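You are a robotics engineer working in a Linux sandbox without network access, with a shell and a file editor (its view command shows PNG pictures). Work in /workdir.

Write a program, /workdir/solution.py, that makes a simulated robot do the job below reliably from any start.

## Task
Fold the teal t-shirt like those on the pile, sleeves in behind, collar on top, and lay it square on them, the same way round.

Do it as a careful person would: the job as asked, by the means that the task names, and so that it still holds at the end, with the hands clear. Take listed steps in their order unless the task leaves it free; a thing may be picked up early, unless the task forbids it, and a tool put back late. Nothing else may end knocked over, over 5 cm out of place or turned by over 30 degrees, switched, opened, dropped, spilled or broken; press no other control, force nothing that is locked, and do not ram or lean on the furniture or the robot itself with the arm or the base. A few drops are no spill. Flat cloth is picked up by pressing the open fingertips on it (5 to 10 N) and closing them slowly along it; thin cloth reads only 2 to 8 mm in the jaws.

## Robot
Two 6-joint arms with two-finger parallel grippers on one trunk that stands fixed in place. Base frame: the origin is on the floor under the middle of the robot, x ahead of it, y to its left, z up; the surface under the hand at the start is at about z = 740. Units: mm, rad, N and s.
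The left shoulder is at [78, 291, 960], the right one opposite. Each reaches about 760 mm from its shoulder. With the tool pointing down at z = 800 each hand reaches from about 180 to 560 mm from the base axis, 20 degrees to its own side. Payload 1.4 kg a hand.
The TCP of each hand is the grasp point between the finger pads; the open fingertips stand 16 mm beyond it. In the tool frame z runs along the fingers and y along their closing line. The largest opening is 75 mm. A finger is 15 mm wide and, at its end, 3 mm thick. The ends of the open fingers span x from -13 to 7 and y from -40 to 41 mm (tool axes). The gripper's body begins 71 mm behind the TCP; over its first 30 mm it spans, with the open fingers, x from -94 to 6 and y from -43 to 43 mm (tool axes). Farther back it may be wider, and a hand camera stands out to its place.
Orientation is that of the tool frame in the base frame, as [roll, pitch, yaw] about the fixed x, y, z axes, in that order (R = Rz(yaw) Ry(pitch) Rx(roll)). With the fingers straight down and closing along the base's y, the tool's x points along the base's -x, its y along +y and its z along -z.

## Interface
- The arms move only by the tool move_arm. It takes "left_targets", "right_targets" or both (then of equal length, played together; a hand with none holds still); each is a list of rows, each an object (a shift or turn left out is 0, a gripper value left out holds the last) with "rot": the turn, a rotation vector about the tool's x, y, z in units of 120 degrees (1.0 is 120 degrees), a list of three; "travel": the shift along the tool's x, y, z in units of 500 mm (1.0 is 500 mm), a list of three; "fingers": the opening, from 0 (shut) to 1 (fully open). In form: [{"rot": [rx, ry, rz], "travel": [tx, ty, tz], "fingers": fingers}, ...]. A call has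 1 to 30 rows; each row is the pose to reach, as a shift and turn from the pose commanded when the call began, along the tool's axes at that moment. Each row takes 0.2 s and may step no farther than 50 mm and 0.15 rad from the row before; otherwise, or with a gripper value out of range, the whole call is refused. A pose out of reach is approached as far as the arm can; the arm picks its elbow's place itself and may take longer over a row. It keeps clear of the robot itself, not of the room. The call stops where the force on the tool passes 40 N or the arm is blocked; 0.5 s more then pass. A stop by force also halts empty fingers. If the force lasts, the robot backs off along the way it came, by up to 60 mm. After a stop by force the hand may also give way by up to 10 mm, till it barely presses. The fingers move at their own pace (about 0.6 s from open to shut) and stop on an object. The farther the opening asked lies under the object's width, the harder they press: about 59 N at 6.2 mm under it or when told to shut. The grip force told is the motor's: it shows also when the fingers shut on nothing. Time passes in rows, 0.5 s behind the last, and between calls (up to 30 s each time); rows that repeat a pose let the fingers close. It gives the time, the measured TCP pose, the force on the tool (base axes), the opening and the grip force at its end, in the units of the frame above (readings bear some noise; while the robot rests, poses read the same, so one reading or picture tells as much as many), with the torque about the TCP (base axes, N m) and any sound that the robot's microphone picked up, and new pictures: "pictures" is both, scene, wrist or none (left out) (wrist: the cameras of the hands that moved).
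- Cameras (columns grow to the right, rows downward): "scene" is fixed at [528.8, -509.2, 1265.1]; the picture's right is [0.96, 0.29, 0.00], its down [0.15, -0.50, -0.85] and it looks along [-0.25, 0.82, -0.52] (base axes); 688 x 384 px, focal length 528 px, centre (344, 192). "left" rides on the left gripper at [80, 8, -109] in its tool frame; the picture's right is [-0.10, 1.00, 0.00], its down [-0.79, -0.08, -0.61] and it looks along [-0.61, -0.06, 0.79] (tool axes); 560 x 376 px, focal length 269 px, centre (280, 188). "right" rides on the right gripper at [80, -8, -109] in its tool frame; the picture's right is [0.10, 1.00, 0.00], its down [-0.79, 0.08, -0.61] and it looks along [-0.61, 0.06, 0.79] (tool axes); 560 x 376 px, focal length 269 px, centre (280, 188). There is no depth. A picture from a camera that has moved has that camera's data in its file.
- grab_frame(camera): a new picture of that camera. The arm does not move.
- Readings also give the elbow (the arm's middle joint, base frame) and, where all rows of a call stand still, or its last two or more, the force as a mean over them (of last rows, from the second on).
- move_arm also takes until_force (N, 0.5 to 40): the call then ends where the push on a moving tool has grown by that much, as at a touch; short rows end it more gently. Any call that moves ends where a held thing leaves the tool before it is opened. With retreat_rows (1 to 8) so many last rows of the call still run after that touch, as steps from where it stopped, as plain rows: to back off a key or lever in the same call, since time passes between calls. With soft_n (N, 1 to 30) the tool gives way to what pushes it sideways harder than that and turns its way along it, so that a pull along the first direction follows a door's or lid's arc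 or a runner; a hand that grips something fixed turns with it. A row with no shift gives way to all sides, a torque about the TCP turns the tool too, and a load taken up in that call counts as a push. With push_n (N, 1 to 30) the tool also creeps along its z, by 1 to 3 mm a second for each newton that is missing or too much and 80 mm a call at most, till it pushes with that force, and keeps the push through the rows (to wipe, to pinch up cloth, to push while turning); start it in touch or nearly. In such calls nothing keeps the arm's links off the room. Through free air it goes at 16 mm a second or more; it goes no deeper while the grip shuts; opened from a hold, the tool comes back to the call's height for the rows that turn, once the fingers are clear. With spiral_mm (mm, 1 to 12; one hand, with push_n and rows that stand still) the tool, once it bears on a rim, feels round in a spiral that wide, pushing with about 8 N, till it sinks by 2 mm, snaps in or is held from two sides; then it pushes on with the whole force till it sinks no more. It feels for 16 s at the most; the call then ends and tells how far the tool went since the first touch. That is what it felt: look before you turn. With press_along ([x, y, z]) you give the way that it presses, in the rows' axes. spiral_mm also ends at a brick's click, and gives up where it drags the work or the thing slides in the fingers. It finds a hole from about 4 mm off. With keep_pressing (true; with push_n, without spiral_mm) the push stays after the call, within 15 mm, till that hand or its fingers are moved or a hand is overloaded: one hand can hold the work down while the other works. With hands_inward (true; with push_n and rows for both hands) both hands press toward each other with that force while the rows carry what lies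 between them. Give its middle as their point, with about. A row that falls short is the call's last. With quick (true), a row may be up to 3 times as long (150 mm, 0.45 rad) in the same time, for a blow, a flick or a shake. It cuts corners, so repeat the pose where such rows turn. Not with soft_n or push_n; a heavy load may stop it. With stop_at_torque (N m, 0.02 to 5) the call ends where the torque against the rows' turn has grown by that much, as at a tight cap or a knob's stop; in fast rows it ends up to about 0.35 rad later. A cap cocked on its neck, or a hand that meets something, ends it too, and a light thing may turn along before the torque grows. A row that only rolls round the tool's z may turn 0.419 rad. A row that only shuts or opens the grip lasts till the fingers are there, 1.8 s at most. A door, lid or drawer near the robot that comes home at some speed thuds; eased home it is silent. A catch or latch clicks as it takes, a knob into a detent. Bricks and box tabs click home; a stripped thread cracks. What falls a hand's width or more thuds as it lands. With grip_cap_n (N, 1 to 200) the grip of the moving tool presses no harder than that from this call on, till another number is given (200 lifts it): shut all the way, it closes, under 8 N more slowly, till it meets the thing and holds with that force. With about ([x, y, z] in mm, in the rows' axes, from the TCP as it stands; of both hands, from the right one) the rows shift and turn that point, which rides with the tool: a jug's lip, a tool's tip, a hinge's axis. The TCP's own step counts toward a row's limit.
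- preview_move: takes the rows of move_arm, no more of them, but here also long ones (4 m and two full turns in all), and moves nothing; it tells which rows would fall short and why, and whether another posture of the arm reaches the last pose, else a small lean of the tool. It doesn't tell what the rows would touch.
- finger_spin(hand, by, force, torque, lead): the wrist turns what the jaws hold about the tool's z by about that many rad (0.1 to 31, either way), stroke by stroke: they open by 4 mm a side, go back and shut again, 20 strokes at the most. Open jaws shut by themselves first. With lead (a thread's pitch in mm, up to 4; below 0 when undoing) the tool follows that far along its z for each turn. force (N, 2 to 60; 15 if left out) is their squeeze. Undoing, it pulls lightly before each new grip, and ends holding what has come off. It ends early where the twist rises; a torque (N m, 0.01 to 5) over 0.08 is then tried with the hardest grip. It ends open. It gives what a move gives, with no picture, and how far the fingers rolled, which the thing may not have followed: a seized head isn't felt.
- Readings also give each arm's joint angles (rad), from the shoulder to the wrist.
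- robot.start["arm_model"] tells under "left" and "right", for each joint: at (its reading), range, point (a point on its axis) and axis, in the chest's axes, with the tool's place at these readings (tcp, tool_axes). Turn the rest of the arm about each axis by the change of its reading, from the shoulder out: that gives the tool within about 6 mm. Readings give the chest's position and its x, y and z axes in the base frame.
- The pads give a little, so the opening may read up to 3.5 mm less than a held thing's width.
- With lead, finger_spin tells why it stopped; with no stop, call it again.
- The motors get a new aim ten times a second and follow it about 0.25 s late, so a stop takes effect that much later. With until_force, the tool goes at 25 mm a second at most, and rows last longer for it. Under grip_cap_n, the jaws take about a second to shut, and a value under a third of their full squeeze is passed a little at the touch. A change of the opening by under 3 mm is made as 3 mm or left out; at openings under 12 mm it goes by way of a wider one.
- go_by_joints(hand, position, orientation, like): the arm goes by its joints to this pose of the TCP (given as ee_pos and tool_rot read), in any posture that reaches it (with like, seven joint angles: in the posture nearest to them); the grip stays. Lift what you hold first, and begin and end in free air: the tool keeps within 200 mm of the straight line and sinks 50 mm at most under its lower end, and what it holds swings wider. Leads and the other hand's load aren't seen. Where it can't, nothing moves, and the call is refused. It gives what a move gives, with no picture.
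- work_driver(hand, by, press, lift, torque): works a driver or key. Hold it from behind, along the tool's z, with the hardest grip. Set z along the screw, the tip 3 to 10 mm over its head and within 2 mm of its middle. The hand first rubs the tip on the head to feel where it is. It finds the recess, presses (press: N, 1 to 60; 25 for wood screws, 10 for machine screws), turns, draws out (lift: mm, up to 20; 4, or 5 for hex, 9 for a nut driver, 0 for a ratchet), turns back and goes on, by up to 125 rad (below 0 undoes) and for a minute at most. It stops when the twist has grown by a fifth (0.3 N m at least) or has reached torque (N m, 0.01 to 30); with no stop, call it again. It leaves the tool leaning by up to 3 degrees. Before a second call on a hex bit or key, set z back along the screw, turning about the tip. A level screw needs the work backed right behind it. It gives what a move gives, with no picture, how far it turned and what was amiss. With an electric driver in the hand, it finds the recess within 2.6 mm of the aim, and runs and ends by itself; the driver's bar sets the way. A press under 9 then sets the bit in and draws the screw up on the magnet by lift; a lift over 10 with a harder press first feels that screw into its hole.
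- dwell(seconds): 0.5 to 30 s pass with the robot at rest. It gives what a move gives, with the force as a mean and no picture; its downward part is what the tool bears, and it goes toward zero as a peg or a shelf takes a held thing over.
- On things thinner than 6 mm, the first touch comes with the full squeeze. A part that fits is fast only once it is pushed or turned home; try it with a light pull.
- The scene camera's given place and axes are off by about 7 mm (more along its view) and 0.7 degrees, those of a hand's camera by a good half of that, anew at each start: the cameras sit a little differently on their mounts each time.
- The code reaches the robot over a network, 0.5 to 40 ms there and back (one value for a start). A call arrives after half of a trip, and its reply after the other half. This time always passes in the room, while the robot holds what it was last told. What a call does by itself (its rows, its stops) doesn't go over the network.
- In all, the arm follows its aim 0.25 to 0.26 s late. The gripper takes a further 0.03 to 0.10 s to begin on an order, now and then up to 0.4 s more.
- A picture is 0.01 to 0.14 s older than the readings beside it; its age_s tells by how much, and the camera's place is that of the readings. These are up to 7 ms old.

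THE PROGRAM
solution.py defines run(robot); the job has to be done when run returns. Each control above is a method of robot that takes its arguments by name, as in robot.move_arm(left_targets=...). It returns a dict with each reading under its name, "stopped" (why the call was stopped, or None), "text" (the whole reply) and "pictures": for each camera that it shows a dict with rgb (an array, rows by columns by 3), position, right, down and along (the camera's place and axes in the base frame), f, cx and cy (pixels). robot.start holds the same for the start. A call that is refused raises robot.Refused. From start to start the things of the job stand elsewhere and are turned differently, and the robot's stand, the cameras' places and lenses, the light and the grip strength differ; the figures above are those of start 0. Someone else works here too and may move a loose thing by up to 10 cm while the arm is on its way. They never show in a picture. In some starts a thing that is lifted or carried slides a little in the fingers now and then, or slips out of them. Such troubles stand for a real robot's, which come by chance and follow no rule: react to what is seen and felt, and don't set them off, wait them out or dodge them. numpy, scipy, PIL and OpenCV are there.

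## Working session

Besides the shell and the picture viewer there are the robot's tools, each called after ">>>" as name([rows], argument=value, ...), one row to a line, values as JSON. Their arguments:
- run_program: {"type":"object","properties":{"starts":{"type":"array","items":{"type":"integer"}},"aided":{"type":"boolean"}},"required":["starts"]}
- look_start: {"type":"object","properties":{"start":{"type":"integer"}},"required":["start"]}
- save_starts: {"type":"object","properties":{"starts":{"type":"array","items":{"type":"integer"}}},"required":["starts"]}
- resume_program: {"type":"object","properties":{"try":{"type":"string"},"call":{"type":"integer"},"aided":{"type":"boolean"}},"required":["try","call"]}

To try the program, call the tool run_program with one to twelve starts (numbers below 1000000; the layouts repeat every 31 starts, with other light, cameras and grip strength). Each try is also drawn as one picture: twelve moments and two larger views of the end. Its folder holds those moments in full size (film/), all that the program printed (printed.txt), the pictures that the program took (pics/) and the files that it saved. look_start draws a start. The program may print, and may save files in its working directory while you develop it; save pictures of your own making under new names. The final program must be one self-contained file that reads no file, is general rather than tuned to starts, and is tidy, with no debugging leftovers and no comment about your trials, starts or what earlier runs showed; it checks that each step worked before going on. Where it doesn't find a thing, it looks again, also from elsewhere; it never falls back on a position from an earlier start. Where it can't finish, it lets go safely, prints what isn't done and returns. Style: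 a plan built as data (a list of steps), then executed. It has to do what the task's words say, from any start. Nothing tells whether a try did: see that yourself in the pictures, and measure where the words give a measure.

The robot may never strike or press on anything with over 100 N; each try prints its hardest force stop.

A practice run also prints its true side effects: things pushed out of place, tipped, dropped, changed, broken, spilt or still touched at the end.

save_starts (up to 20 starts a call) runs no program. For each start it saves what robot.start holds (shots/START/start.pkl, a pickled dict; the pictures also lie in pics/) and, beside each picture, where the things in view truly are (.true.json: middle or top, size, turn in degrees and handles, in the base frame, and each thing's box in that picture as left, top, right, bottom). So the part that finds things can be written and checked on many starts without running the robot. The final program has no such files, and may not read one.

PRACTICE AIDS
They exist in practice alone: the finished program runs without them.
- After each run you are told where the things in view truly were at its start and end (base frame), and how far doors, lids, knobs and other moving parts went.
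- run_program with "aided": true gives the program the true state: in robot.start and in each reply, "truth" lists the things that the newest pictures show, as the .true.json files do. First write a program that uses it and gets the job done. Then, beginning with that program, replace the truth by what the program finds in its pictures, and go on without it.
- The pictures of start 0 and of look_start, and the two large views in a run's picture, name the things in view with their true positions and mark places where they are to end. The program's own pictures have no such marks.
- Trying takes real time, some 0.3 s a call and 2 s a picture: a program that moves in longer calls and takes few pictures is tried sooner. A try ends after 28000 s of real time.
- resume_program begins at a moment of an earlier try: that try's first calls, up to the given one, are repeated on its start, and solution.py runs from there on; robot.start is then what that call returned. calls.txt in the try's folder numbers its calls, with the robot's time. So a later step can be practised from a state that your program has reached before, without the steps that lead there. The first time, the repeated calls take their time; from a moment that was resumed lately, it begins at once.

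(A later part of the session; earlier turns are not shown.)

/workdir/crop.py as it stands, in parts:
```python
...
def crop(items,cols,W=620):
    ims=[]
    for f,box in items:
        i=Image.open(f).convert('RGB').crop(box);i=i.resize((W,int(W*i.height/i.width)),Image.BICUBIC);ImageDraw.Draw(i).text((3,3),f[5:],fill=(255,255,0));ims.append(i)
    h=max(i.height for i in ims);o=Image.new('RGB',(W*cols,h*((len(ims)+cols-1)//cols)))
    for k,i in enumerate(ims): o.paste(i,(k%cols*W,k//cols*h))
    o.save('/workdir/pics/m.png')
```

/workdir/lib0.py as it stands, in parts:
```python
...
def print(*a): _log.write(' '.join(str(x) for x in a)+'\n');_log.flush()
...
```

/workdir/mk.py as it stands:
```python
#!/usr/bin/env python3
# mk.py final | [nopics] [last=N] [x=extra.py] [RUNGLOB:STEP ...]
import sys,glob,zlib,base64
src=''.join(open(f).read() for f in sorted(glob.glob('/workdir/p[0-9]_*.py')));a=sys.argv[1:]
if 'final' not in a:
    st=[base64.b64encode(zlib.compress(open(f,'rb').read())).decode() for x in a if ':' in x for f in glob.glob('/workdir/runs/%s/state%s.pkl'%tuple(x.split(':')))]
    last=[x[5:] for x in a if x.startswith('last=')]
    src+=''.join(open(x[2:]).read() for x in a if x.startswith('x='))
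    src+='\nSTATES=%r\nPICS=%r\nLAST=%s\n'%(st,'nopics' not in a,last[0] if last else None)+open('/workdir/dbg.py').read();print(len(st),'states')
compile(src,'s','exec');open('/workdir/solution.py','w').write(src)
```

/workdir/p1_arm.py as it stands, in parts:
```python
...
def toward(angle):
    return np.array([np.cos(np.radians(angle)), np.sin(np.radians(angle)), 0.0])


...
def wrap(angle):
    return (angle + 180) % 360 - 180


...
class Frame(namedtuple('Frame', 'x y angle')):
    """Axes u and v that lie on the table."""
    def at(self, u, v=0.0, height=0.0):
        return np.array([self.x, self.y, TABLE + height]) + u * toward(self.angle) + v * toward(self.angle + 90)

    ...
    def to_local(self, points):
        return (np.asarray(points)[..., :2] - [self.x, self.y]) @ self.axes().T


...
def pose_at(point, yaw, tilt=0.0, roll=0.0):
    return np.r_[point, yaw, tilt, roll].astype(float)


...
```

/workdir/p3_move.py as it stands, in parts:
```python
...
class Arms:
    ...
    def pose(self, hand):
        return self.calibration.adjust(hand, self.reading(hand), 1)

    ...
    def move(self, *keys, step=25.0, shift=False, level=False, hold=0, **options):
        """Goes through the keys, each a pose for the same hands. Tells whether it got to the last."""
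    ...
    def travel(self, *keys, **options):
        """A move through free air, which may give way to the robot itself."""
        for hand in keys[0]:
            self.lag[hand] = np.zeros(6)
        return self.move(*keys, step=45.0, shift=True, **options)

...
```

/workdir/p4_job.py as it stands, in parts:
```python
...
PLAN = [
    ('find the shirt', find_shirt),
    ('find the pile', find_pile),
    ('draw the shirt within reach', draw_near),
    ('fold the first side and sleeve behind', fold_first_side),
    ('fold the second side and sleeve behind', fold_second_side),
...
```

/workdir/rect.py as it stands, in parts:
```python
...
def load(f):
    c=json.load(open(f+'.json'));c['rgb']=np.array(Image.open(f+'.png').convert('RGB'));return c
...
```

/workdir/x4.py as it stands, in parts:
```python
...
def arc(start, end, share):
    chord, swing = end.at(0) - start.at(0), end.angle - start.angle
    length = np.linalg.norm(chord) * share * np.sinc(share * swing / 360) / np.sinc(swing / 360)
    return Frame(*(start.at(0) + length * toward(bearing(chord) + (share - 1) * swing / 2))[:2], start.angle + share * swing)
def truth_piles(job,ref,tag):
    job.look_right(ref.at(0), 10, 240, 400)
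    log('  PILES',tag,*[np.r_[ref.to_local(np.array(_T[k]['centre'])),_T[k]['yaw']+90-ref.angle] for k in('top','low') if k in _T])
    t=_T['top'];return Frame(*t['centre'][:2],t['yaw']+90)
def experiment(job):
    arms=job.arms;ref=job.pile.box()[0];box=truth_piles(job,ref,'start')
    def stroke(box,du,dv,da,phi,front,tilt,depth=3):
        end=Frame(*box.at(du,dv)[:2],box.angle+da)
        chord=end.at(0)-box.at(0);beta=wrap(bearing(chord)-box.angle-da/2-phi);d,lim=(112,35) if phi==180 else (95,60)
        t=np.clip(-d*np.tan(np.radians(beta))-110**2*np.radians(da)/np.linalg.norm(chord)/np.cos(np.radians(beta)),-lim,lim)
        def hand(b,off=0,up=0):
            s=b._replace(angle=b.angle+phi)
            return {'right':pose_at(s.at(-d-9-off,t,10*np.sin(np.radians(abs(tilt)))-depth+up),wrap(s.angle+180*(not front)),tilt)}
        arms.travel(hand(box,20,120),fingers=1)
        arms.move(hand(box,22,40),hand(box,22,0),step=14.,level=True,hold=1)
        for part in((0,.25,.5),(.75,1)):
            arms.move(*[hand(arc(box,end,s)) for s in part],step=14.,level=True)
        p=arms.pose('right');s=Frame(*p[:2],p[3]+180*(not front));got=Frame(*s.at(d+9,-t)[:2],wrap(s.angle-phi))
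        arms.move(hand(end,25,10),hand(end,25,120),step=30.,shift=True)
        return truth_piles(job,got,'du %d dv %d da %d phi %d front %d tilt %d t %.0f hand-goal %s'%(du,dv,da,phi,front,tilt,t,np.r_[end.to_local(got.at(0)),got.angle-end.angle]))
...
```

>>> run_program(starts=[0,6,21,27], aided=true)

```text
start 0: the program ran to its end; ended at 110 s after 49 calls; force stops 1, the hardest at 40 N; side effects: none; picture: runs/056_start0/film.png
truly, at the start (base frame, mm): teal t-shirt middle [488.0, 23.0, 742.0], its own corners (two of the hem, then the upper outer ends) [[236.0, 156.0, 742.0], [282.0, -174.0, 742.0], [637.0, -211.0, 743.0], [567.0, 289.0, 743.0]], the middle of its top edge [689.0, 51.0, 742.0], 100% lying open; folded teal t-shirt middle [380.0, -452.0, 771.0], turned -90.0 degrees; folded teal t-shirt middle [390.0, -449.0, 750.0], turned -92.0 degrees
truly, at the end (base frame, mm): teal t-shirt middle [488.0, 23.0, 742.0], its own corners (two of the hem, then the upper outer ends) [[236.0, 156.0, 742.0], [282.0, -174.0, 742.0], [637.0, -211.0, 743.0], [567.0, 289.0, 743.0]], the middle of its top edge [689.0, 51.0, 742.0], 100% lying open; folded teal t-shirt middle [330.0, -439.0, 771.0], turned -81.0 degrees; folded teal t-shirt middle [345.0, -435.0, 750.0], turned -81.0 degrees

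start 6: the program ran to its end; ended at 114 s after 49 calls; force stops 2, the hardest at 40 N; side effects: none; picture: runs/056_start6/film.png
truly, at the start (base frame, mm): teal t-shirt middle [518.0, -87.0, 742.0], its own corners (two of the hem, then the upper outer ends) [[295.0, 90.0, 742.0], [279.0, -242.0, 742.0], [620.0, -345.0, 743.0], [645.0, 159.0, 743.0]], the middle of its top edge [721.0, -97.0, 742.0], 100% lying open; folded teal t-shirt middle [420.0, -410.0, 771.0], turned -90.0 degrees; folded teal t-shirt middle [430.0, -407.0, 750.0], turned -92.0 degrees
truly, at the end (base frame, mm): teal t-shirt middle [518.0, -87.0, 742.0], its own corners (two of the hem, then the upper outer ends) [[295.0, 90.0, 742.0], [279.0, -242.0, 742.0], [620.0, -345.0, 743.0], [645.0, 159.0, 743.0]], the middle of its top edge [721.0, -97.0, 742.0], 100% lying open; folded teal t-shirt middle [373.0, -407.0, 771.0], turned -84.0 degrees; folded teal t-shirt middle [391.0, -405.0, 750.0], turned -84.0 degrees

start 21: the program ran to its end; ended at 115 s after 49 calls; force stops 2, the hardest at 40 N; side effects: none; picture: runs/056_start21/film.png
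truly, at the start (base frame, mm): teal t-shirt middle [413.0, 3.0, 742.0], its own corners (two of the hem, then the upper outer ends) [[199.0, 192.0, 742.0], [166.0, -139.0, 742.0], [502.0, -259.0, 743.0], [552.0, 243.0, 743.0]], the middle of its top edge [615.0, -17.0, 742.0], 100% lying open; folded teal t-shirt middle [373.0, -413.0, 771.0], turned -101.0 degrees; folded teal t-shirt middle [383.0, -415.0, 750.0], turned -103.0 degrees
truly, at the end (base frame, mm): teal t-shirt middle [413.0, 3.0, 742.0], its own corners (two of the hem, then the upper outer ends) [[199.0, 192.0, 742.0], [166.0, -139.0, 742.0], [502.0, -259.0, 743.0], [552.0, 243.0, 743.0]], the middle of its top edge [615.0, -17.0, 742.0], 100% lying open; folded teal t-shirt middle [348.0, -382.0, 771.0], turned -96.0 degrees; folded teal t-shirt middle [358.0, -390.0, 750.0], turned -96.0 degrees

start 27: the program ran to its end; ended at 113 s after 49 calls; force stops 1, the hardest at 40 N; side effects: none; picture: runs/056_start27/film.png
truly, at the start (base frame, mm): teal t-shirt middle [489.0, 1.0, 742.0], its own corners (two of the hem, then the upper outer ends) [[211.0, 65.0, 742.0], [340.0, -242.0, 742.0], [692.0, -187.0, 743.0], [496.0, 278.0, 742.0]], the middle of its top edge [676.0, 80.0, 742.0], 100% lying open; folded teal t-shirt middle [419.0, -449.0, 771.0], turned -94.0 degrees; folded teal t-shirt middle [429.0, -450.0, 750.0], turned -97.0 degrees
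truly, at the end (base frame, mm): teal t-shirt middle [489.0, 1.0, 742.0], its own corners (two of the hem, then the upper outer ends) [[211.0, 65.0, 742.0], [340.0, -242.0, 742.0], [692.0, -187.0, 743.0], [496.0, 278.0, 742.0]], the middle of its top edge [676.0, 80.0, 742.0], 100% lying open; folded teal t-shirt middle [389.0, -400.0, 771.0], turned -93.0 degrees; folded teal t-shirt middle [400.0, -405.0, 750.0], turned -92.0 degrees
```

```bash
cd /workdir; for s in 0 6 21 27; do echo == $s; grep -e PILES -e NOTE runs/056_start$s/log.txt | cut -c1-200; done; awk '/PILES start/,/PILES du 45/' runs/056_start0/log.txt | cut -c1-130
```

```text
== 0
  PILES start [-1.2  3.1  0.3] [ 8.8  6.2 -1.7]
  PILES du 55 dv -130 da 0 phi -90 front 1 tilt 35 t -40 hand-goal [-1.4  5.4  0.3] [-41.5  10.8  -0.3] [-31.5  11.7  -2.3]
  PILES du -60 dv 130 da 0 phi 90 front 0 tilt 0 t -44 hand-goal [ 10.5 -21.3  -0.4] [9.4 5.3 3.4] [23.4  2.4  1.4]
  NOTE 23 ['stopped in row 6 (right hand): the force on the tool passed its limit at 40 N (the readings are from after the stop); the commanded pose is now the measured one']
  PILES du -45 dv -130 da 0 phi -90 front 1 tilt 42 t 33 hand-goal [9.4 7.8 1. ] [27.3 15.  -2. ] [44.3 13.8 -3. ]
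  PILES du 45 dv 130 da 0 phi 90 front 0 tilt 0 t 33 hand-goal [  3.3 -25.   -0.3] [-25.4   8.1   1.3] [-9.4  6.7  1.3]
  PILES du 55 dv -130 da -15 phi -90 front 0 tilt -10 t -30 hand-goal [-2.   3.7  0. ] [-30.5  10.8  -2. ] [-18.4   2.1  -3. ]
  PILES du 0 dv 130 da 15 phi 90 front 0 tilt 0 t -12 hand-goal [  0.  -21.5  -0.2] [-14.7   7.6   1.2] [0.3 7.4 1.2]
  PILES du -90 dv 0 da 15 phi 180 front 0 tilt 0 t -21 hand-goal [17.4 -8.2 -0.5] [-14.7  10.5  -7.5] [ 0.8 10.1 -7.5]
== 6
  PILES start [-4.8 -1.  -0.3] [ 5.2  2.  -2.3]
  PILES du 55 dv -130 da 0 phi -90 front 1 tilt 35 t -40 hand-goal [1.  6.6 0.5] [-45.9   7.8  -0.5] [-35.9   8.7  -2.5]
  PILES du -60 dv 130 da 0 phi 90 front 0 tilt 0 t -44 hand-goal [ 13.9 -21.1  -0.6] [10.1  1.2  2.6] [24.1 -1.7  0.6]
  NOTE 22 ['stopped in row 6 (right hand): the force on the tool passed its limit at 40 N (the readings are from after the stop); the commanded pose is now the measured one']
  NOTE 23 ['stopped in row 11 (right hand): the force on the tool passed its limit at 40 N (the readings are from after the stop); the commanded pose is now the measured one']
  PILES du -45 dv -130 da 0 phi -90 front 1 tilt 42 t 33 hand-goal [ 9.6 12.5  0.9] [28.9 11.3 -1.9] [44.8  9.5 -2.9]
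  PILES du 45 dv 130 da 0 phi 90 front 0 tilt 0 t 33 hand-goal [  8.6 -19.   -0.2] [-28.6   4.5   0.2] [-11.6   3.2   1.2]
  PILES du 55 dv -130 da -15 phi -90 front 0 tilt -10 t -30 hand-goal [-2.3  4.5 -0.1] [-32.9   7.3  -2.9] [-19.1   1.5  -2.9]
  PILES du 0 dv 130 da 15 phi 90 front 0 tilt 0 t -12 hand-goal [  1.  -24.3  -0.8] [-17.3   3.2   1.8] [-1.  -2.   1.8]
  PILES du -90 dv 0 da 15 phi 180 front 0 tilt 0 t -21 hand-goal [22.7 -7.2 -0.8] [-20.3   8.8  -7.2] [-2.3  6.6 -7.2]
== 21
  PILES start [-3.1 -1.1  0.4] [ 7.1 -1.1 -1.6]
  PILES du 55 dv -130 da 0 phi -90 front 1 tilt 35 t -40 hand-goal [-1.6  6.2  0.2] [-44.2   8.6  -0.2] [-33.6   6.5  -2.2]
  PILES du -60 dv 130 da 0 phi 90 front 0 tilt 0 t -44 hand-goal [ 18.4 -23.   -0.5] [7.3 1.5 2.5] [ 20.9 -10.1   1.5]
  NOTE 22 ['stopped in row 8 (right hand): the force on the tool passed its limit at 40 N (the readings are from after the stop); the commanded pose is now the measured one']
  NOTE 23 ['stopped in row 9 (right hand): the force on the tool passed its limit at 40 N (the readings are from after the stop); the commanded pose is now the measured one']
  PILES du -45 dv -130 da 0 phi -90 front 1 tilt 42 t 33 hand-goal [17.4 30.5  0.9] [20.7  8.9 -3.9] [34.9  1.9 -2.9]
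  PILES du 45 dv 130 da 0 phi 90 front 0 tilt 0 t 33 hand-goal [ 10.6 -26.1  -0.3] [-30.7   9.6   1.3] [-16.2  -0.5   1.3]
  PILES du 55 dv -130 da -15 phi -90 front 0 tilt -10 t -30 hand-goal [-2.   4.  -0.3] [-33.4   8.8  -2.7] [-23.6   6.9  -2.7]
  PILES du 0 dv 130 da 15 phi 90 front 0 tilt 0 t -12 hand-goal [ 3.2 -7.9 -0.5] [-12.2  -1.4   1.5] [ 1.2 -9.3  1.5]
  PILES du -90 dv 0 da 15 phi 180 front 0 tilt 0 t -21 hand-goal [25.6 -8.2 -0.9] [-19.    6.4  -7.1] [-9.2 -1.8 -7.1]
== 27
  PILES start [-3.2 -0.1  0.7] [ 6.8 -0.3 -2.3]
  PILES du 55 dv -130 da 0 phi -90 front 1 tilt 35 t -40 hand-goal [-0.4  6.3  0.4] [-44.5  10.5  -0.4] [-34.4   9.1  -2.4]
  PILES du -60 dv 130 da 0 phi 90 front 0 tilt 0 t -44 hand-goal [ 15.4 -25.3  -0.8] [3.6 7.7 1.8] [17.2  0.8  0.8]
  NOTE 23 ['stopped in row 3 (right hand): the force on the tool passed its limit at 40 N (the readings are from after the stop); the commanded pose is now the measured one']
  PILES du -45 dv -130 da 0 phi -90 front 1 tilt 42 t 33 hand-goal [27.4 61.1  0.5] [  6.1 -18.9  -3.5] [ 22.2 -21.1  -3.5]
  PILES du 45 dv 130 da 0 phi 90 front 0 tilt 0 t 33 hand-goal [  4.3 -34.6  -0.4] [-29.   16.1   0.4] [-14.9   7.6   0.4]
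  PILES du 55 dv -130 da -15 phi -90 front 0 tilt -10 t -30 hand-goal [-4.   8.5 -0.1] [-29.3  10.9  -3.9] [-20.1   9.1  -2.9]
  PILES du 0 dv 130 da 15 phi 90 front 0 tilt 0 t -12 hand-goal [  3.2 -10.4  -0.5] [-9.8  2.2  0.5] [ 4.1 -7.4  1.5]
  PILES du -90 dv 0 da 15 phi 180 front 0 tilt 0 t -21 hand-goal [22.5 -7.  -0.9] [-12.7  10.3  -7.1] [-2.1  4.5 -6.1]
  PILES start [-1.2  3.1  0.3] [ 8.8  6.2 -1.7]
   c8 t20   | r 340,-328,862,-90,35,0 lag 0,0,0,0,-0,0 F-2,-3,1 g75.0
   c9 t22   | r 342,-326,744,-90,35,0 lag 2,0,2,0,-0,0 F-0,-1,4 g75.0
   c10 t24   | r 366,-407,743,-90,34,-0 lag -1,7,1,0,-2,-0 F-2,1,1 g75.0
   c11 t26   | r 393,-473,744,-90,34,-0 lag -2,5,1,0,-1,-0 F-3,3,2 g75.0
   c12 t28   | r 392,-451,857,-90,35,-1 lag -3,2,-5,0,-0,-1 F1,-1,-2 g75.0
   c13 t31 [C1]  | r 314,-516,1035,-26,12,-0 lag -0,1,0,0,0,-0 F-3,4,-4 g75.0
  PILES du 55 dv -130 da 0 phi -90 front 1 tilt 35 t -40 hand-goal [-1.4  5.4  0.3] [-41.5  10.8  -0.3] [-31.5  11.7  -2.3]
   c14 t33   | r 419,-669,852,-90,9,4 lag 0,0,6,1,0,1 F-8,8,-2 g75.0
   c15 t36   | r 435,-692,741,-90,14,-0 lag 0,-1,7,0,0,0 F-1,1,1 g75.0
   c16 t38   | r 414,-626,741,-90,4,2 lag 8,-22,6,-0,4,2 F3,-4,3 g75.0
   c17 t39   | r 386,-562,741,-90,4,2 lag 10,-22,6,-0,4,2 F3,-5,2 g75.0
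   c18 t41   | r 374,-563,851,-90,-0,-1 lag -1,2,-6,-0,-0,-1 F0,1,-2 g75.0
   c19 t44 [C2]  | r 218,-415,1033,-20,11,-0 lag 1,-1,-2,-1,-1,-0 F0,-1,-0 g75.0
  PILES du -60 dv 130 da 0 phi 90 front 0 tilt 0 t -44 hand-goal [ 10.5 -21.3  -0.4] [9.4 5.3 3.4] [23.4  2.4  1.4]
   c20 t46   | r 376,-326,865,-87,42,0 lag -2,1,2,0,-0,0 F-6,-3,-1 g75.0
   c21 t49   | r 380,-324,747,-87,42,0 lag 2,1,4,0,-0,0 F-0,-1,2 g75.0
   c22 t51   | r 366,-407,745,-86,41,1 lag 6,6,2,1,-1,1 F2,2,1 g75.0
  NOTE 23 ['stopped in row 6 (right hand): the force on the tool passed its limit at 40 N (the readings are from after the stop); 
   c23 t53   | r 348,-470,745,-86,42,0 lag 0,0,0,0,0,0 F1,1,2 g75.0
   c24 t54   | r 336,-452,857,-87,42,-1 lag -4,1,-6,0,-0,-1 F-1,-1,-2 g75.0
   c25 t57 [C3]  | r 214,-496,1033,-37,12,-0 lag -2,1,-1,-0,0,-0 F-0,2,-2 g75.0
  PILES du -45 dv -130 da 0 phi -90 front 1 tilt 42 t 33 hand-goal [9.4 7.8 1. ] [27.3 15.  -2. ] [44.3 13.8 -3. ]
   c26 t59   | r 322,-684,862,-88,1,0 lag 1,-0,6,0,1,0 F-1,2,-2 g75.0
   c27 t62   | r 321,-687,742,-88,0,0 lag 0,-1,6,0,0,0 F0,2,1 g75.0
   c28 t64   | r 342,-623,741,-88,5,0 lag 2,-25,6,-0,5,1 F0,-8,2 g75.0
   c29 t66   | r 364,-557,741,-88,4,1 lag 4,-25,5,-0,4,1 F1,-5,2 g75.0
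   c30 t67   | r 360,-555,849,-88,-0,-1 lag -1,2,-8,-0,-0,-1 F1,0,-2 g75.0
   c31 t70 [C4]  | r 263,-421,1031,-15,11,0 lag -2,-2,-4,-1,-1,0 F-0,-2,-1 g75.0
  PILES du 45 dv 130 da 0 phi 90 front 0 tilt 0 t 33 hand-goal [  3.3 -25.   -0.3] [-25.4   8.1   1.3] [-9.4  6.7  1.3]
```

```bash
cd /workdir; for s in 27 29 5 6; do echo == $s; grep -e PILES runs/054_start$s/log.txt | cut -c1-200; done; awk '/PILES start/,/PILES top/' runs/054_start6/log.txt | cut -c1-130; python3 - <<'E'
import json
t=json.load(open('/workdir/shots/0/pics/000_scene.true.json'))
for x in t['things']: print({k:v for k,v in x.items()})
E
```

```text
== 27
  PILES start [-3.4 -0.   0.7  0. ] [ 6.6 -0.2 -2.3  0. ]
  PILES top drag -30,-70,10 [-20.2 -54.5   6.    0. ] [ -7.3 -38.6   2.    0. ]
  PILES left front 0,-60,0 [  0. -57.   1.   0.] [ 14.5 -43.5  -3.    0. ]
  PILES right back -50,100,0 [-32.3  89.8   1.    0. ] [-11.4  88.7   0.    0. ]
  PILES far back -60,0,0 [-59.3  -2.9   1.    0. ] [-37.3  -2.4   0.    0. ]
  PILES near front 100,-20,-12 [46.7 -5.1 -5.   0. ] [42.6 -6.7 -5.   0. ]
== 29
  PILES start [-1.7 -4.3  1.1  0. ] [ 7.5 -4.5 -1.9  0. ]
  PILES top drag -30,-70,10 [-19.2 -52.1   1.    0. ] [ -9.  -52.4  -2.    0. ]
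  PILES left front 0,-60,0 [  0.8 -49.5   0.    0. ] [ 10.9 -49.9  -3.    0. ]
  PILES right back -50,100,0 [-28.5  90.7   1.    0. ] [-13.1  83.    1.    0. ]
  PILES far back -60,0,0 [-61.9   2.4   0.    0. ] [-48.8  -4.8   0.    0. ]
  PILES near front 100,-20,-12 [61.4  8.6  2.   0. ] [33.9 -4.3  1.   0. ]
== 5
  PILES start [-6.   1.2  0.6  0. ] [ 1.9  6.  -2.4  0. ]
  PILES top drag -30,-70,10 [-20.  -51.7   4.    0. ] [ -7.3 -39.2   1.    0. ]
  PILES left front 0,-60,0 [  6.5 -46.8   1.    0. ] [ 19.4 -36.4  -2.    0. ]
  PILES right back -50,100,0 [-37.4  90.9   2.    0. ] [-17.4  84.2   0.    0. ]
  PILES far back -60,0,0 [-69.8   2.7   2.    0. ] [-49.8  -5.6   0.    0. ]
  PILES near front 100,-20,-12 [ 4.9  0.8 -3.   0. ] [20.6 -8.9 -3.   0. ]
== 6
  PILES start [-4.8 -0.5 -0.4  0. ] [ 5.2  2.5 -2.4  0. ]
  PILES top drag -30,-70,10 [-21. -57.   6.   0.] [ -2. -28.   1.   0.]
  PILES left front 0,-60,0 [  3.7 -69.8   2.    0. ] [ 24.6 -43.8  -3.    0. ]
  PILES right back -50,100,0 [-29.6  83.9   1.    0. ] [-0.9 87.  -2.   0. ]
  PILES far back -60,0,0 [-69.7  -5.2   3.    0. ] [-40.4   0.3   0.    0. ]
  PILES near front 100,-20,-12 [ 67.3 -10.2  -8.    0. ] [62.3 -5.1 -8.   0. ]
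  PILES start [-4.8 -0.5 -0.4  0. ] [ 5.2  2.5 -2.4  0. ]
   c8 t19   | r 419,-409,882,-0,0,0 lag -1,1,0,-0,0,0 F-6,0,-2 g75.2
   c9 t21   | r 424,-410,834,-0,1,-0 lag 4,-0,7,-0,1,0 F0,0,1 g75.2
   c10 t22 [C1]  | r 424,-411,776,-0,1,-0 lag 8,-1,16,-0,2,-0 F-1,1,8 g75.2
   c11 t25 [C2]  | r 400,-468,776,10,1,0 lag 15,11,17,0,2,0 F3,3,7 g74.4
   c12 t27   | r 384,-477,876,10,-2,1 lag -1,3,-9,-0,-1,1 F-0,0,-1 g75.2
   c13 t29 [C3]  | r 289,-394,1030,-7,11,-0 lag 0,-1,-4,-0,-1,-0 F0,0,-1 g75.2
  PILES top drag -30,-70,10 [-21. -57.   6.   0.] [ -2. -28.   1.   0.]
{'name': 'teal t-shirt', 'centre': [488.0, 23.0, 742.0], 'corners': [[236.0, 156.0, 742.0], [282.0, -174.0, 742.0], [637.0, -211.0, 743.0], [567.0, 289.0, 743.0]], 'top_z': 749.0, 'own_corners': [[236.0, 156.0, 742.0], [282.0, -174.0, 742.0], [637.0, -211.0, 743.0], [567.0, 289.0, 743.0]], 'lies_open': 1.0, 'neck': [689.0, 51.0, 742.0], 'box': [236, 221, 619, 384]}
{'name': 'folded teal t-shirt', 'centre': [380.0, -452.0, 771.0], 'size': [189.0, 229.0, 21.0], 'yaw': -90.0, 'tilt': 0, 'foot_top_z': [761.0, 782.0]}
{'name': 'folded teal t-shirt', 'centre': [390.0, -449.0, 750.0], 'size': [189.0, 229.0, 21.0], 'yaw': -92.0, 'tilt': 0, 'foot_top_z': [738.0, 762.0]}
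```

```bash
cd /workdir
python3 - <<'E'
s=open('/workdir/x4.py').read()
s=s[:s.index('    def stroke')]+'''    def stroke(box,L,da,phi,front,tilt,t,up):
        end=Frame(*(box.at(0)+L*toward(box.angle+phi+da/2))[:2],box.angle+da);d=112 if phi==180 else 95
        def hand(b,off=0,h=0):
            s=b._replace(angle=b.angle+phi)
            return {'right':pose_at(s.at(-d-off,t,up+h),wrap(s.angle+180*(not front)),tilt)}
        arms.travel(hand(box,25,120),fingers=1)
        arms.move(hand(box,25,40),hand(box,25,0),step=14.,level=True)
        for part in((0,.25,.5),(.75,1)):
            arms.move(*[hand(arc(box,end,s)) for s in part],step=14.,level=True)
        p=arms.pose('right');s=Frame(*p[:2],p[3]+180*(not front));got=Frame(*s.at(d,-t)[:2],wrap(s.angle-phi))
        arms.move(hand(end,25,10),hand(end,25,120),step=30.,shift=True)
        return truth_piles(job,end,'L %d da %d phi %d front %d tilt %d t %.0f z %.0f hand %s'%(L,da,phi,front,tilt,t,p[2],np.r_[end.to_local(got.at(0)),got.angle-end.angle]))
    box=stroke(box,120,-30,-90,1,35,55,6)
    box=stroke(box,120,30,90,0,-6,-55,5)
    box=stroke(box,120,22,-90,1,35,-25,6)
    box=stroke(box,120,-38,90,0,-6,65,5)
    box=stroke(box,120,-18,-90,0,-10,0,5)
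    box=stroke(box,120,18,90,0,-6,0,5)
    box=stroke(box,80,12,180,0,-6,-5,5)
PLAN[2:]=[('experiment',experiment)]
'''
open('/workdir/x4.py','w').write(s)
E
./mk.py x=x4.py nopics
```

```text
0 states
```

>>> run_program(starts=[0,6,21], aided=true)

```text
start 0: the program ran to its end; ended at 111 s after 49 calls; force stops 0; side effects: kid pile was pushed out of place; picture: runs/057_start0/film.png
truly, at the start (base frame, mm): teal t-shirt middle [488.0, 23.0, 742.0], its own corners (two of the hem, then the upper outer ends) [[236.0, 156.0, 742.0], [282.0, -174.0, 742.0], [637.0, -211.0, 743.0], [567.0, 289.0, 743.0]], the middle of its top edge [689.0, 51.0, 742.0], 100% lying open; folded teal t-shirt middle [380.0, -452.0, 771.0], turned -90.0 degrees; folded teal t-shirt middle [390.0, -449.0, 750.0], turned -92.0 degrees
truly, at the end (base frame, mm): teal t-shirt middle [488.0, 23.0, 742.0], its own corners (two of the hem, then the upper outer ends) [[236.0, 156.0, 742.0], [282.0, -174.0, 742.0], [637.0, -211.0, 743.0], [567.0, 289.0, 743.0]], the middle of its top edge [689.0, 51.0, 742.0], 100% lying open; folded teal t-shirt middle [319.0, -418.0, 771.0], turned -88.0 degrees; folded teal t-shirt middle [329.0, -418.0, 750.0], turned -90.0 degrees

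start 6: the program ran to its end; ended at 115 s after 49 calls; force stops 0; side effects: kid pile was pushed out of place; picture: runs/057_start6/film.png
truly, at the start (base frame, mm): teal t-shirt middle [518.0, -87.0, 742.0], its own corners (two of the hem, then the upper outer ends) [[295.0, 90.0, 742.0], [279.0, -242.0, 742.0], [620.0, -345.0, 743.0], [645.0, 159.0, 743.0]], the middle of its top edge [721.0, -97.0, 742.0], 100% lying open; folded teal t-shirt middle [420.0, -410.0, 771.0], turned -90.0 degrees; folded teal t-shirt middle [430.0, -407.0, 750.0], turned -92.0 degrees
truly, at the end (base frame, mm): teal t-shirt middle [518.0, -87.0, 742.0], its own corners (two of the hem, then the upper outer ends) [[295.0, 90.0, 742.0], [279.0, -242.0, 742.0], [620.0, -345.0, 743.0], [645.0, 159.0, 743.0]], the middle of its top edge [721.0, -97.0, 742.0], 100% lying open; folded teal t-shirt middle [356.0, -395.0, 771.0], turned -96.0 degrees; folded teal t-shirt middle [364.0, -401.0, 750.0], turned -96.0 degrees

start 21: the program ran to its end; ended at 115 s after 49 calls; force stops 1, the hardest at 40 N; side effects: kid pile was pushed out of place; picture: runs/057_start21/film.png
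truly, at the start (base frame, mm): teal t-shirt middle [413.0, 3.0, 742.0], its own corners (two of the hem, then the upper outer ends) [[199.0, 192.0, 742.0], [166.0, -139.0, 742.0], [502.0, -259.0, 743.0], [552.0, 243.0, 743.0]], the middle of its top edge [615.0, -17.0, 742.0], 100% lying open; folded teal t-shirt middle [373.0, -413.0, 771.0], turned -101.0 degrees; folded teal t-shirt middle [383.0, -415.0, 750.0], turned -103.0 degrees
truly, at the end (base frame, mm): teal t-shirt middle [413.0, 3.0, 742.0], its own corners (two of the hem, then the upper outer ends) [[199.0, 192.0, 742.0], [166.0, -139.0, 742.0], [502.0, -259.0, 743.0], [552.0, 243.0, 743.0]], the middle of its top edge [615.0, -17.0, 742.0], 100% lying open; folded teal t-shirt middle [303.0, -378.0, 771.0], turned -99.0 degrees; folded teal t-shirt middle [312.0, -387.0, 750.0], turned -100.0 degrees
```

```bash
cd /workdir; for s in 0 6 21; do echo == $s; grep -e PILES -e NOTE runs/057_start$s/log.txt | cut -c1-200; done; awk '/PILES start/,/PILES L 80/' runs/057_start0/log.txt | grep -v -e PILES -e '\[C' | awk 'NR%5==2||NR%5==3||NR%5==4' | cut -c1-130; python3 -c "
from PIL import Image
i=Image.open('runs/055_start22/film.png');print(i.size);w,h=i.size;i.crop((0,int(h*.62),w,h)).save('pics/m.png')"
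```

```text
== 0
  PILES start [-1.2  3.2  0.3] [ 8.8  6.3 -1.7]
  PILES L 120 da -30 phi -90 front 1 tilt 35 t 55 z 749 hand [0.9 5.  0.4] [2.3 8.1 1. ] [ 8.4 11.6 -2. ]
  PILES L 120 da 30 phi 90 front 0 tilt -6 t -55 z 740 hand [ 0.5 -6.5 -0.4] [ 2.   1.5 -3. ] [11.9 -1.6 -6. ]
  PILES L 120 da 22 phi -90 front 1 tilt 35 t -25 z 745 hand [-0.1  3.7  0.3] [6.9 6.6 0. ] [17.4  9.1 -2. ]
  PILES L 120 da -38 phi 90 front 0 tilt -6 t 65 z 742 hand [ 0.2 -3.4 -0.2] [-2.4  4.5  4. ] [6.7 2.2 1. ]
  PILES L 120 da -18 phi -90 front 0 tilt -10 t 0 z 746 hand [1.7 6.2 0.4] [3.7 5.2 0. ] [ 8.7  4.8 -2. ]
  PILES L 120 da 18 phi 90 front 0 tilt -6 t 0 z 741 hand [ 0.5 -6.4 -0.5] [-4.6  2.5  3. ] [ 4.1 -3.6  1. ]
  PILES L 80 da 12 phi 180 front 0 tilt -6 t -5 z 743 hand [ 7.5  0.3 -0.7] [-9.3 -1.8  1. ] [ 0.7 -2.  -1. ]
== 6
  PILES start [-4.8 -0.7 -0.3] [ 5.2  2.2 -2.3]
  PILES L 120 da -30 phi -90 front 1 tilt 35 t 55 z 749 hand [2.7 5.2 0.5] [2.1 4.6 1. ] [ 8.1  8.1 -2. ]
  PILES L 120 da 30 phi 90 front 0 tilt -6 t -55 z 750 hand [  3.9 -11.3  -0.7] [ 4.9 -4.5 -6. ] [ 13.8 -10.7  -9. ]
  PILES L 120 da 22 phi -90 front 1 tilt 35 t -25 z 746 hand [2.6 2.5 0.5] [5.8 3.8 0. ] [16.5  7.9 -2. ]
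  PILES L 120 da -38 phi 90 front 0 tilt -6 t 65 z 742 hand [ 1.7 -5.6 -0.4] [ 5.2 -0.1  2. ] [11.9 -0.7  1. ]
  PILES L 120 da -18 phi -90 front 0 tilt -10 t 0 z 741 hand [0.8 5.1 0.5] [-2.5  0.6  0. ] [ 0.3  0.2 -2. ]
  PILES L 120 da 18 phi 90 front 0 tilt -6 t 0 z 748 hand [ 0.9 -7.5 -0.5] [-2.8 -2.   2. ] [ 3.5 -5.1  1. ]
  PILES L 80 da 12 phi 180 front 0 tilt -6 t -5 z 741 hand [ 6.  -1.  -0.3] [-13.   -5.4  -1. ] [ -4.6 -10.7  -1. ]
== 21
  PILES start [-2.8 -1.6  0.4] [ 7.4 -1.6 -1.6]
  PILES L 120 da -30 phi -90 front 1 tilt 35 t 55 z 748 hand [4.6 1.8 2.9] [ 4.  -0.7  3. ] [10.7  3.8  0. ]
  PILES L 120 da 30 phi 90 front 0 tilt -6 t -55 z 746 hand [ 2.9 -6.6 -0.3] [-2.5 -2.8  5. ] [ 8.1 -6.4  1. ]
  NOTE 23 ['stopped in row 6 (right hand): the force on the tool passed its limit at 40 N (the readings are from after the stop); the commanded pose is now the measured one']
  PILES L 120 da 22 phi -90 front 1 tilt 35 t -25 z 744 hand [ 5.4 18.8 -1.7] [ 5.5 18.  -2. ] [17.5 22.3 -4. ]
  PILES L 120 da -38 phi 90 front 0 tilt -6 t 65 z 741 hand [ 0.4 -4.5 -0.5] [3.  0.1 0. ] [11.1  1.1 -1. ]
  PILES L 120 da -18 phi -90 front 0 tilt -10 t 0 z 739 hand [-0.7  5.8  0.1] [-0.6  0.7 -2. ] [ 4.4  0.9 -2. ]
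  PILES L 120 da 18 phi 90 front 0 tilt -6 t 0 z 743 hand [-1.1 -5.  -0.4] [-1.9  0.5  2. ] [4.4 1.  1. ]
  PILES L 80 da 12 phi 180 front 0 tilt -6 t -5 z 740 hand [ 6.9  0.4 -0.9] [-11.3  -3.5   0. ] [ -1. -11.  -1.]
   c9 t22   | r 438,-332,749,-90,35,1 lag 3,0,4,-0,-0,1 F-0,-0,2 g75.0
   c10 t24   | r 452,-429,748,-104,34,0 lag 3,5,3,1,-1,0 F-2,2,-1 g75.0
   c11 t26   | r 447,-509,749,-120,34,0 lag 3,4,3,0,-1,0 F-4,2,1 g75.0
   c15 t36   | r 347,-696,751,-119,-5,1 lag 3,-2,7,0,1,1 F1,-2,1 g75.0
   c16 t38   | r 406,-618,740,-105,-5,-0 lag -2,-7,-4,-1,1,0 F-0,-0,-0 g75.0
   c17 t40   | r 441,-546,740,-89,-5,-0 lag 0,-7,-4,-0,1,-0 F7,-7,-2 g75.0
   c21 t50   | r 368,-322,749,-92,34,0 lag 3,1,4,-0,-1,0 F-1,0,2 g75.0
   c22 t52   | r 350,-410,744,-81,35,-0 lag -0,4,-1,0,-0,-0 F3,2,-0 g75.0
   c23 t54   | r 347,-479,745,-70,34,-0 lag -2,3,-0,0,-1,-0 F1,3,6 g75.0
   c27 t62   | r 388,-689,750,-70,6,-0 lag -0,-1,7,0,1,0 F-0,1,0 g75.0
   c28 t64   | r 336,-594,741,-89,-5,-0 lag 1,-4,-3,0,1,-0 F4,-6,-2 g75.0
   c29 t66   | r 315,-507,742,-108,-5,-0 lag -1,-3,-2,-0,1,-0 F2,-4,-2 g75.0
   c33 t77   | r 438,-311,749,76,-10,-1 lag 3,1,4,-0,0,-1 F-1,0,1 g75.0
   c34 t79   | r 425,-395,744,67,-9,-0 lag 1,4,-1,0,1,-0 F-0,1,-0 g75.0
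   c35 t81   | r 414,-454,746,58,-9,-0 lag 4,5,1,0,1,-0 F-2,1,0 g75.0
   c39 t91   | r 303,-642,749,-122,-5,0 lag 2,-3,5,1,1,1 F0,0,1 g75.0
   c40 t93   | r 353,-578,741,-113,-5,-0 lag -2,-7,-4,-0,1,-0 F2,-3,-2 g75.0
   c41 t95   | r 387,-525,741,-105,-5,-0 lag -2,-7,-4,-1,1,-0 F1,-3,1 g75.0
   c45 t104   | r 543,-445,746,-11,3,-0 lag 0,-2,3,0,0,0 F-10,4,1 g75.0
   c46 t106   | r 486,-424,742,-6,-5,0 lag 6,-2,-3,-1,1,0 F6,-2,1 g75.0
   c47 t108   | r 448,-410,743,0,-5,-0 lag 8,-1,-2,-1,1,0 F6,-1,0 g75.0
(1280, 1000)
```

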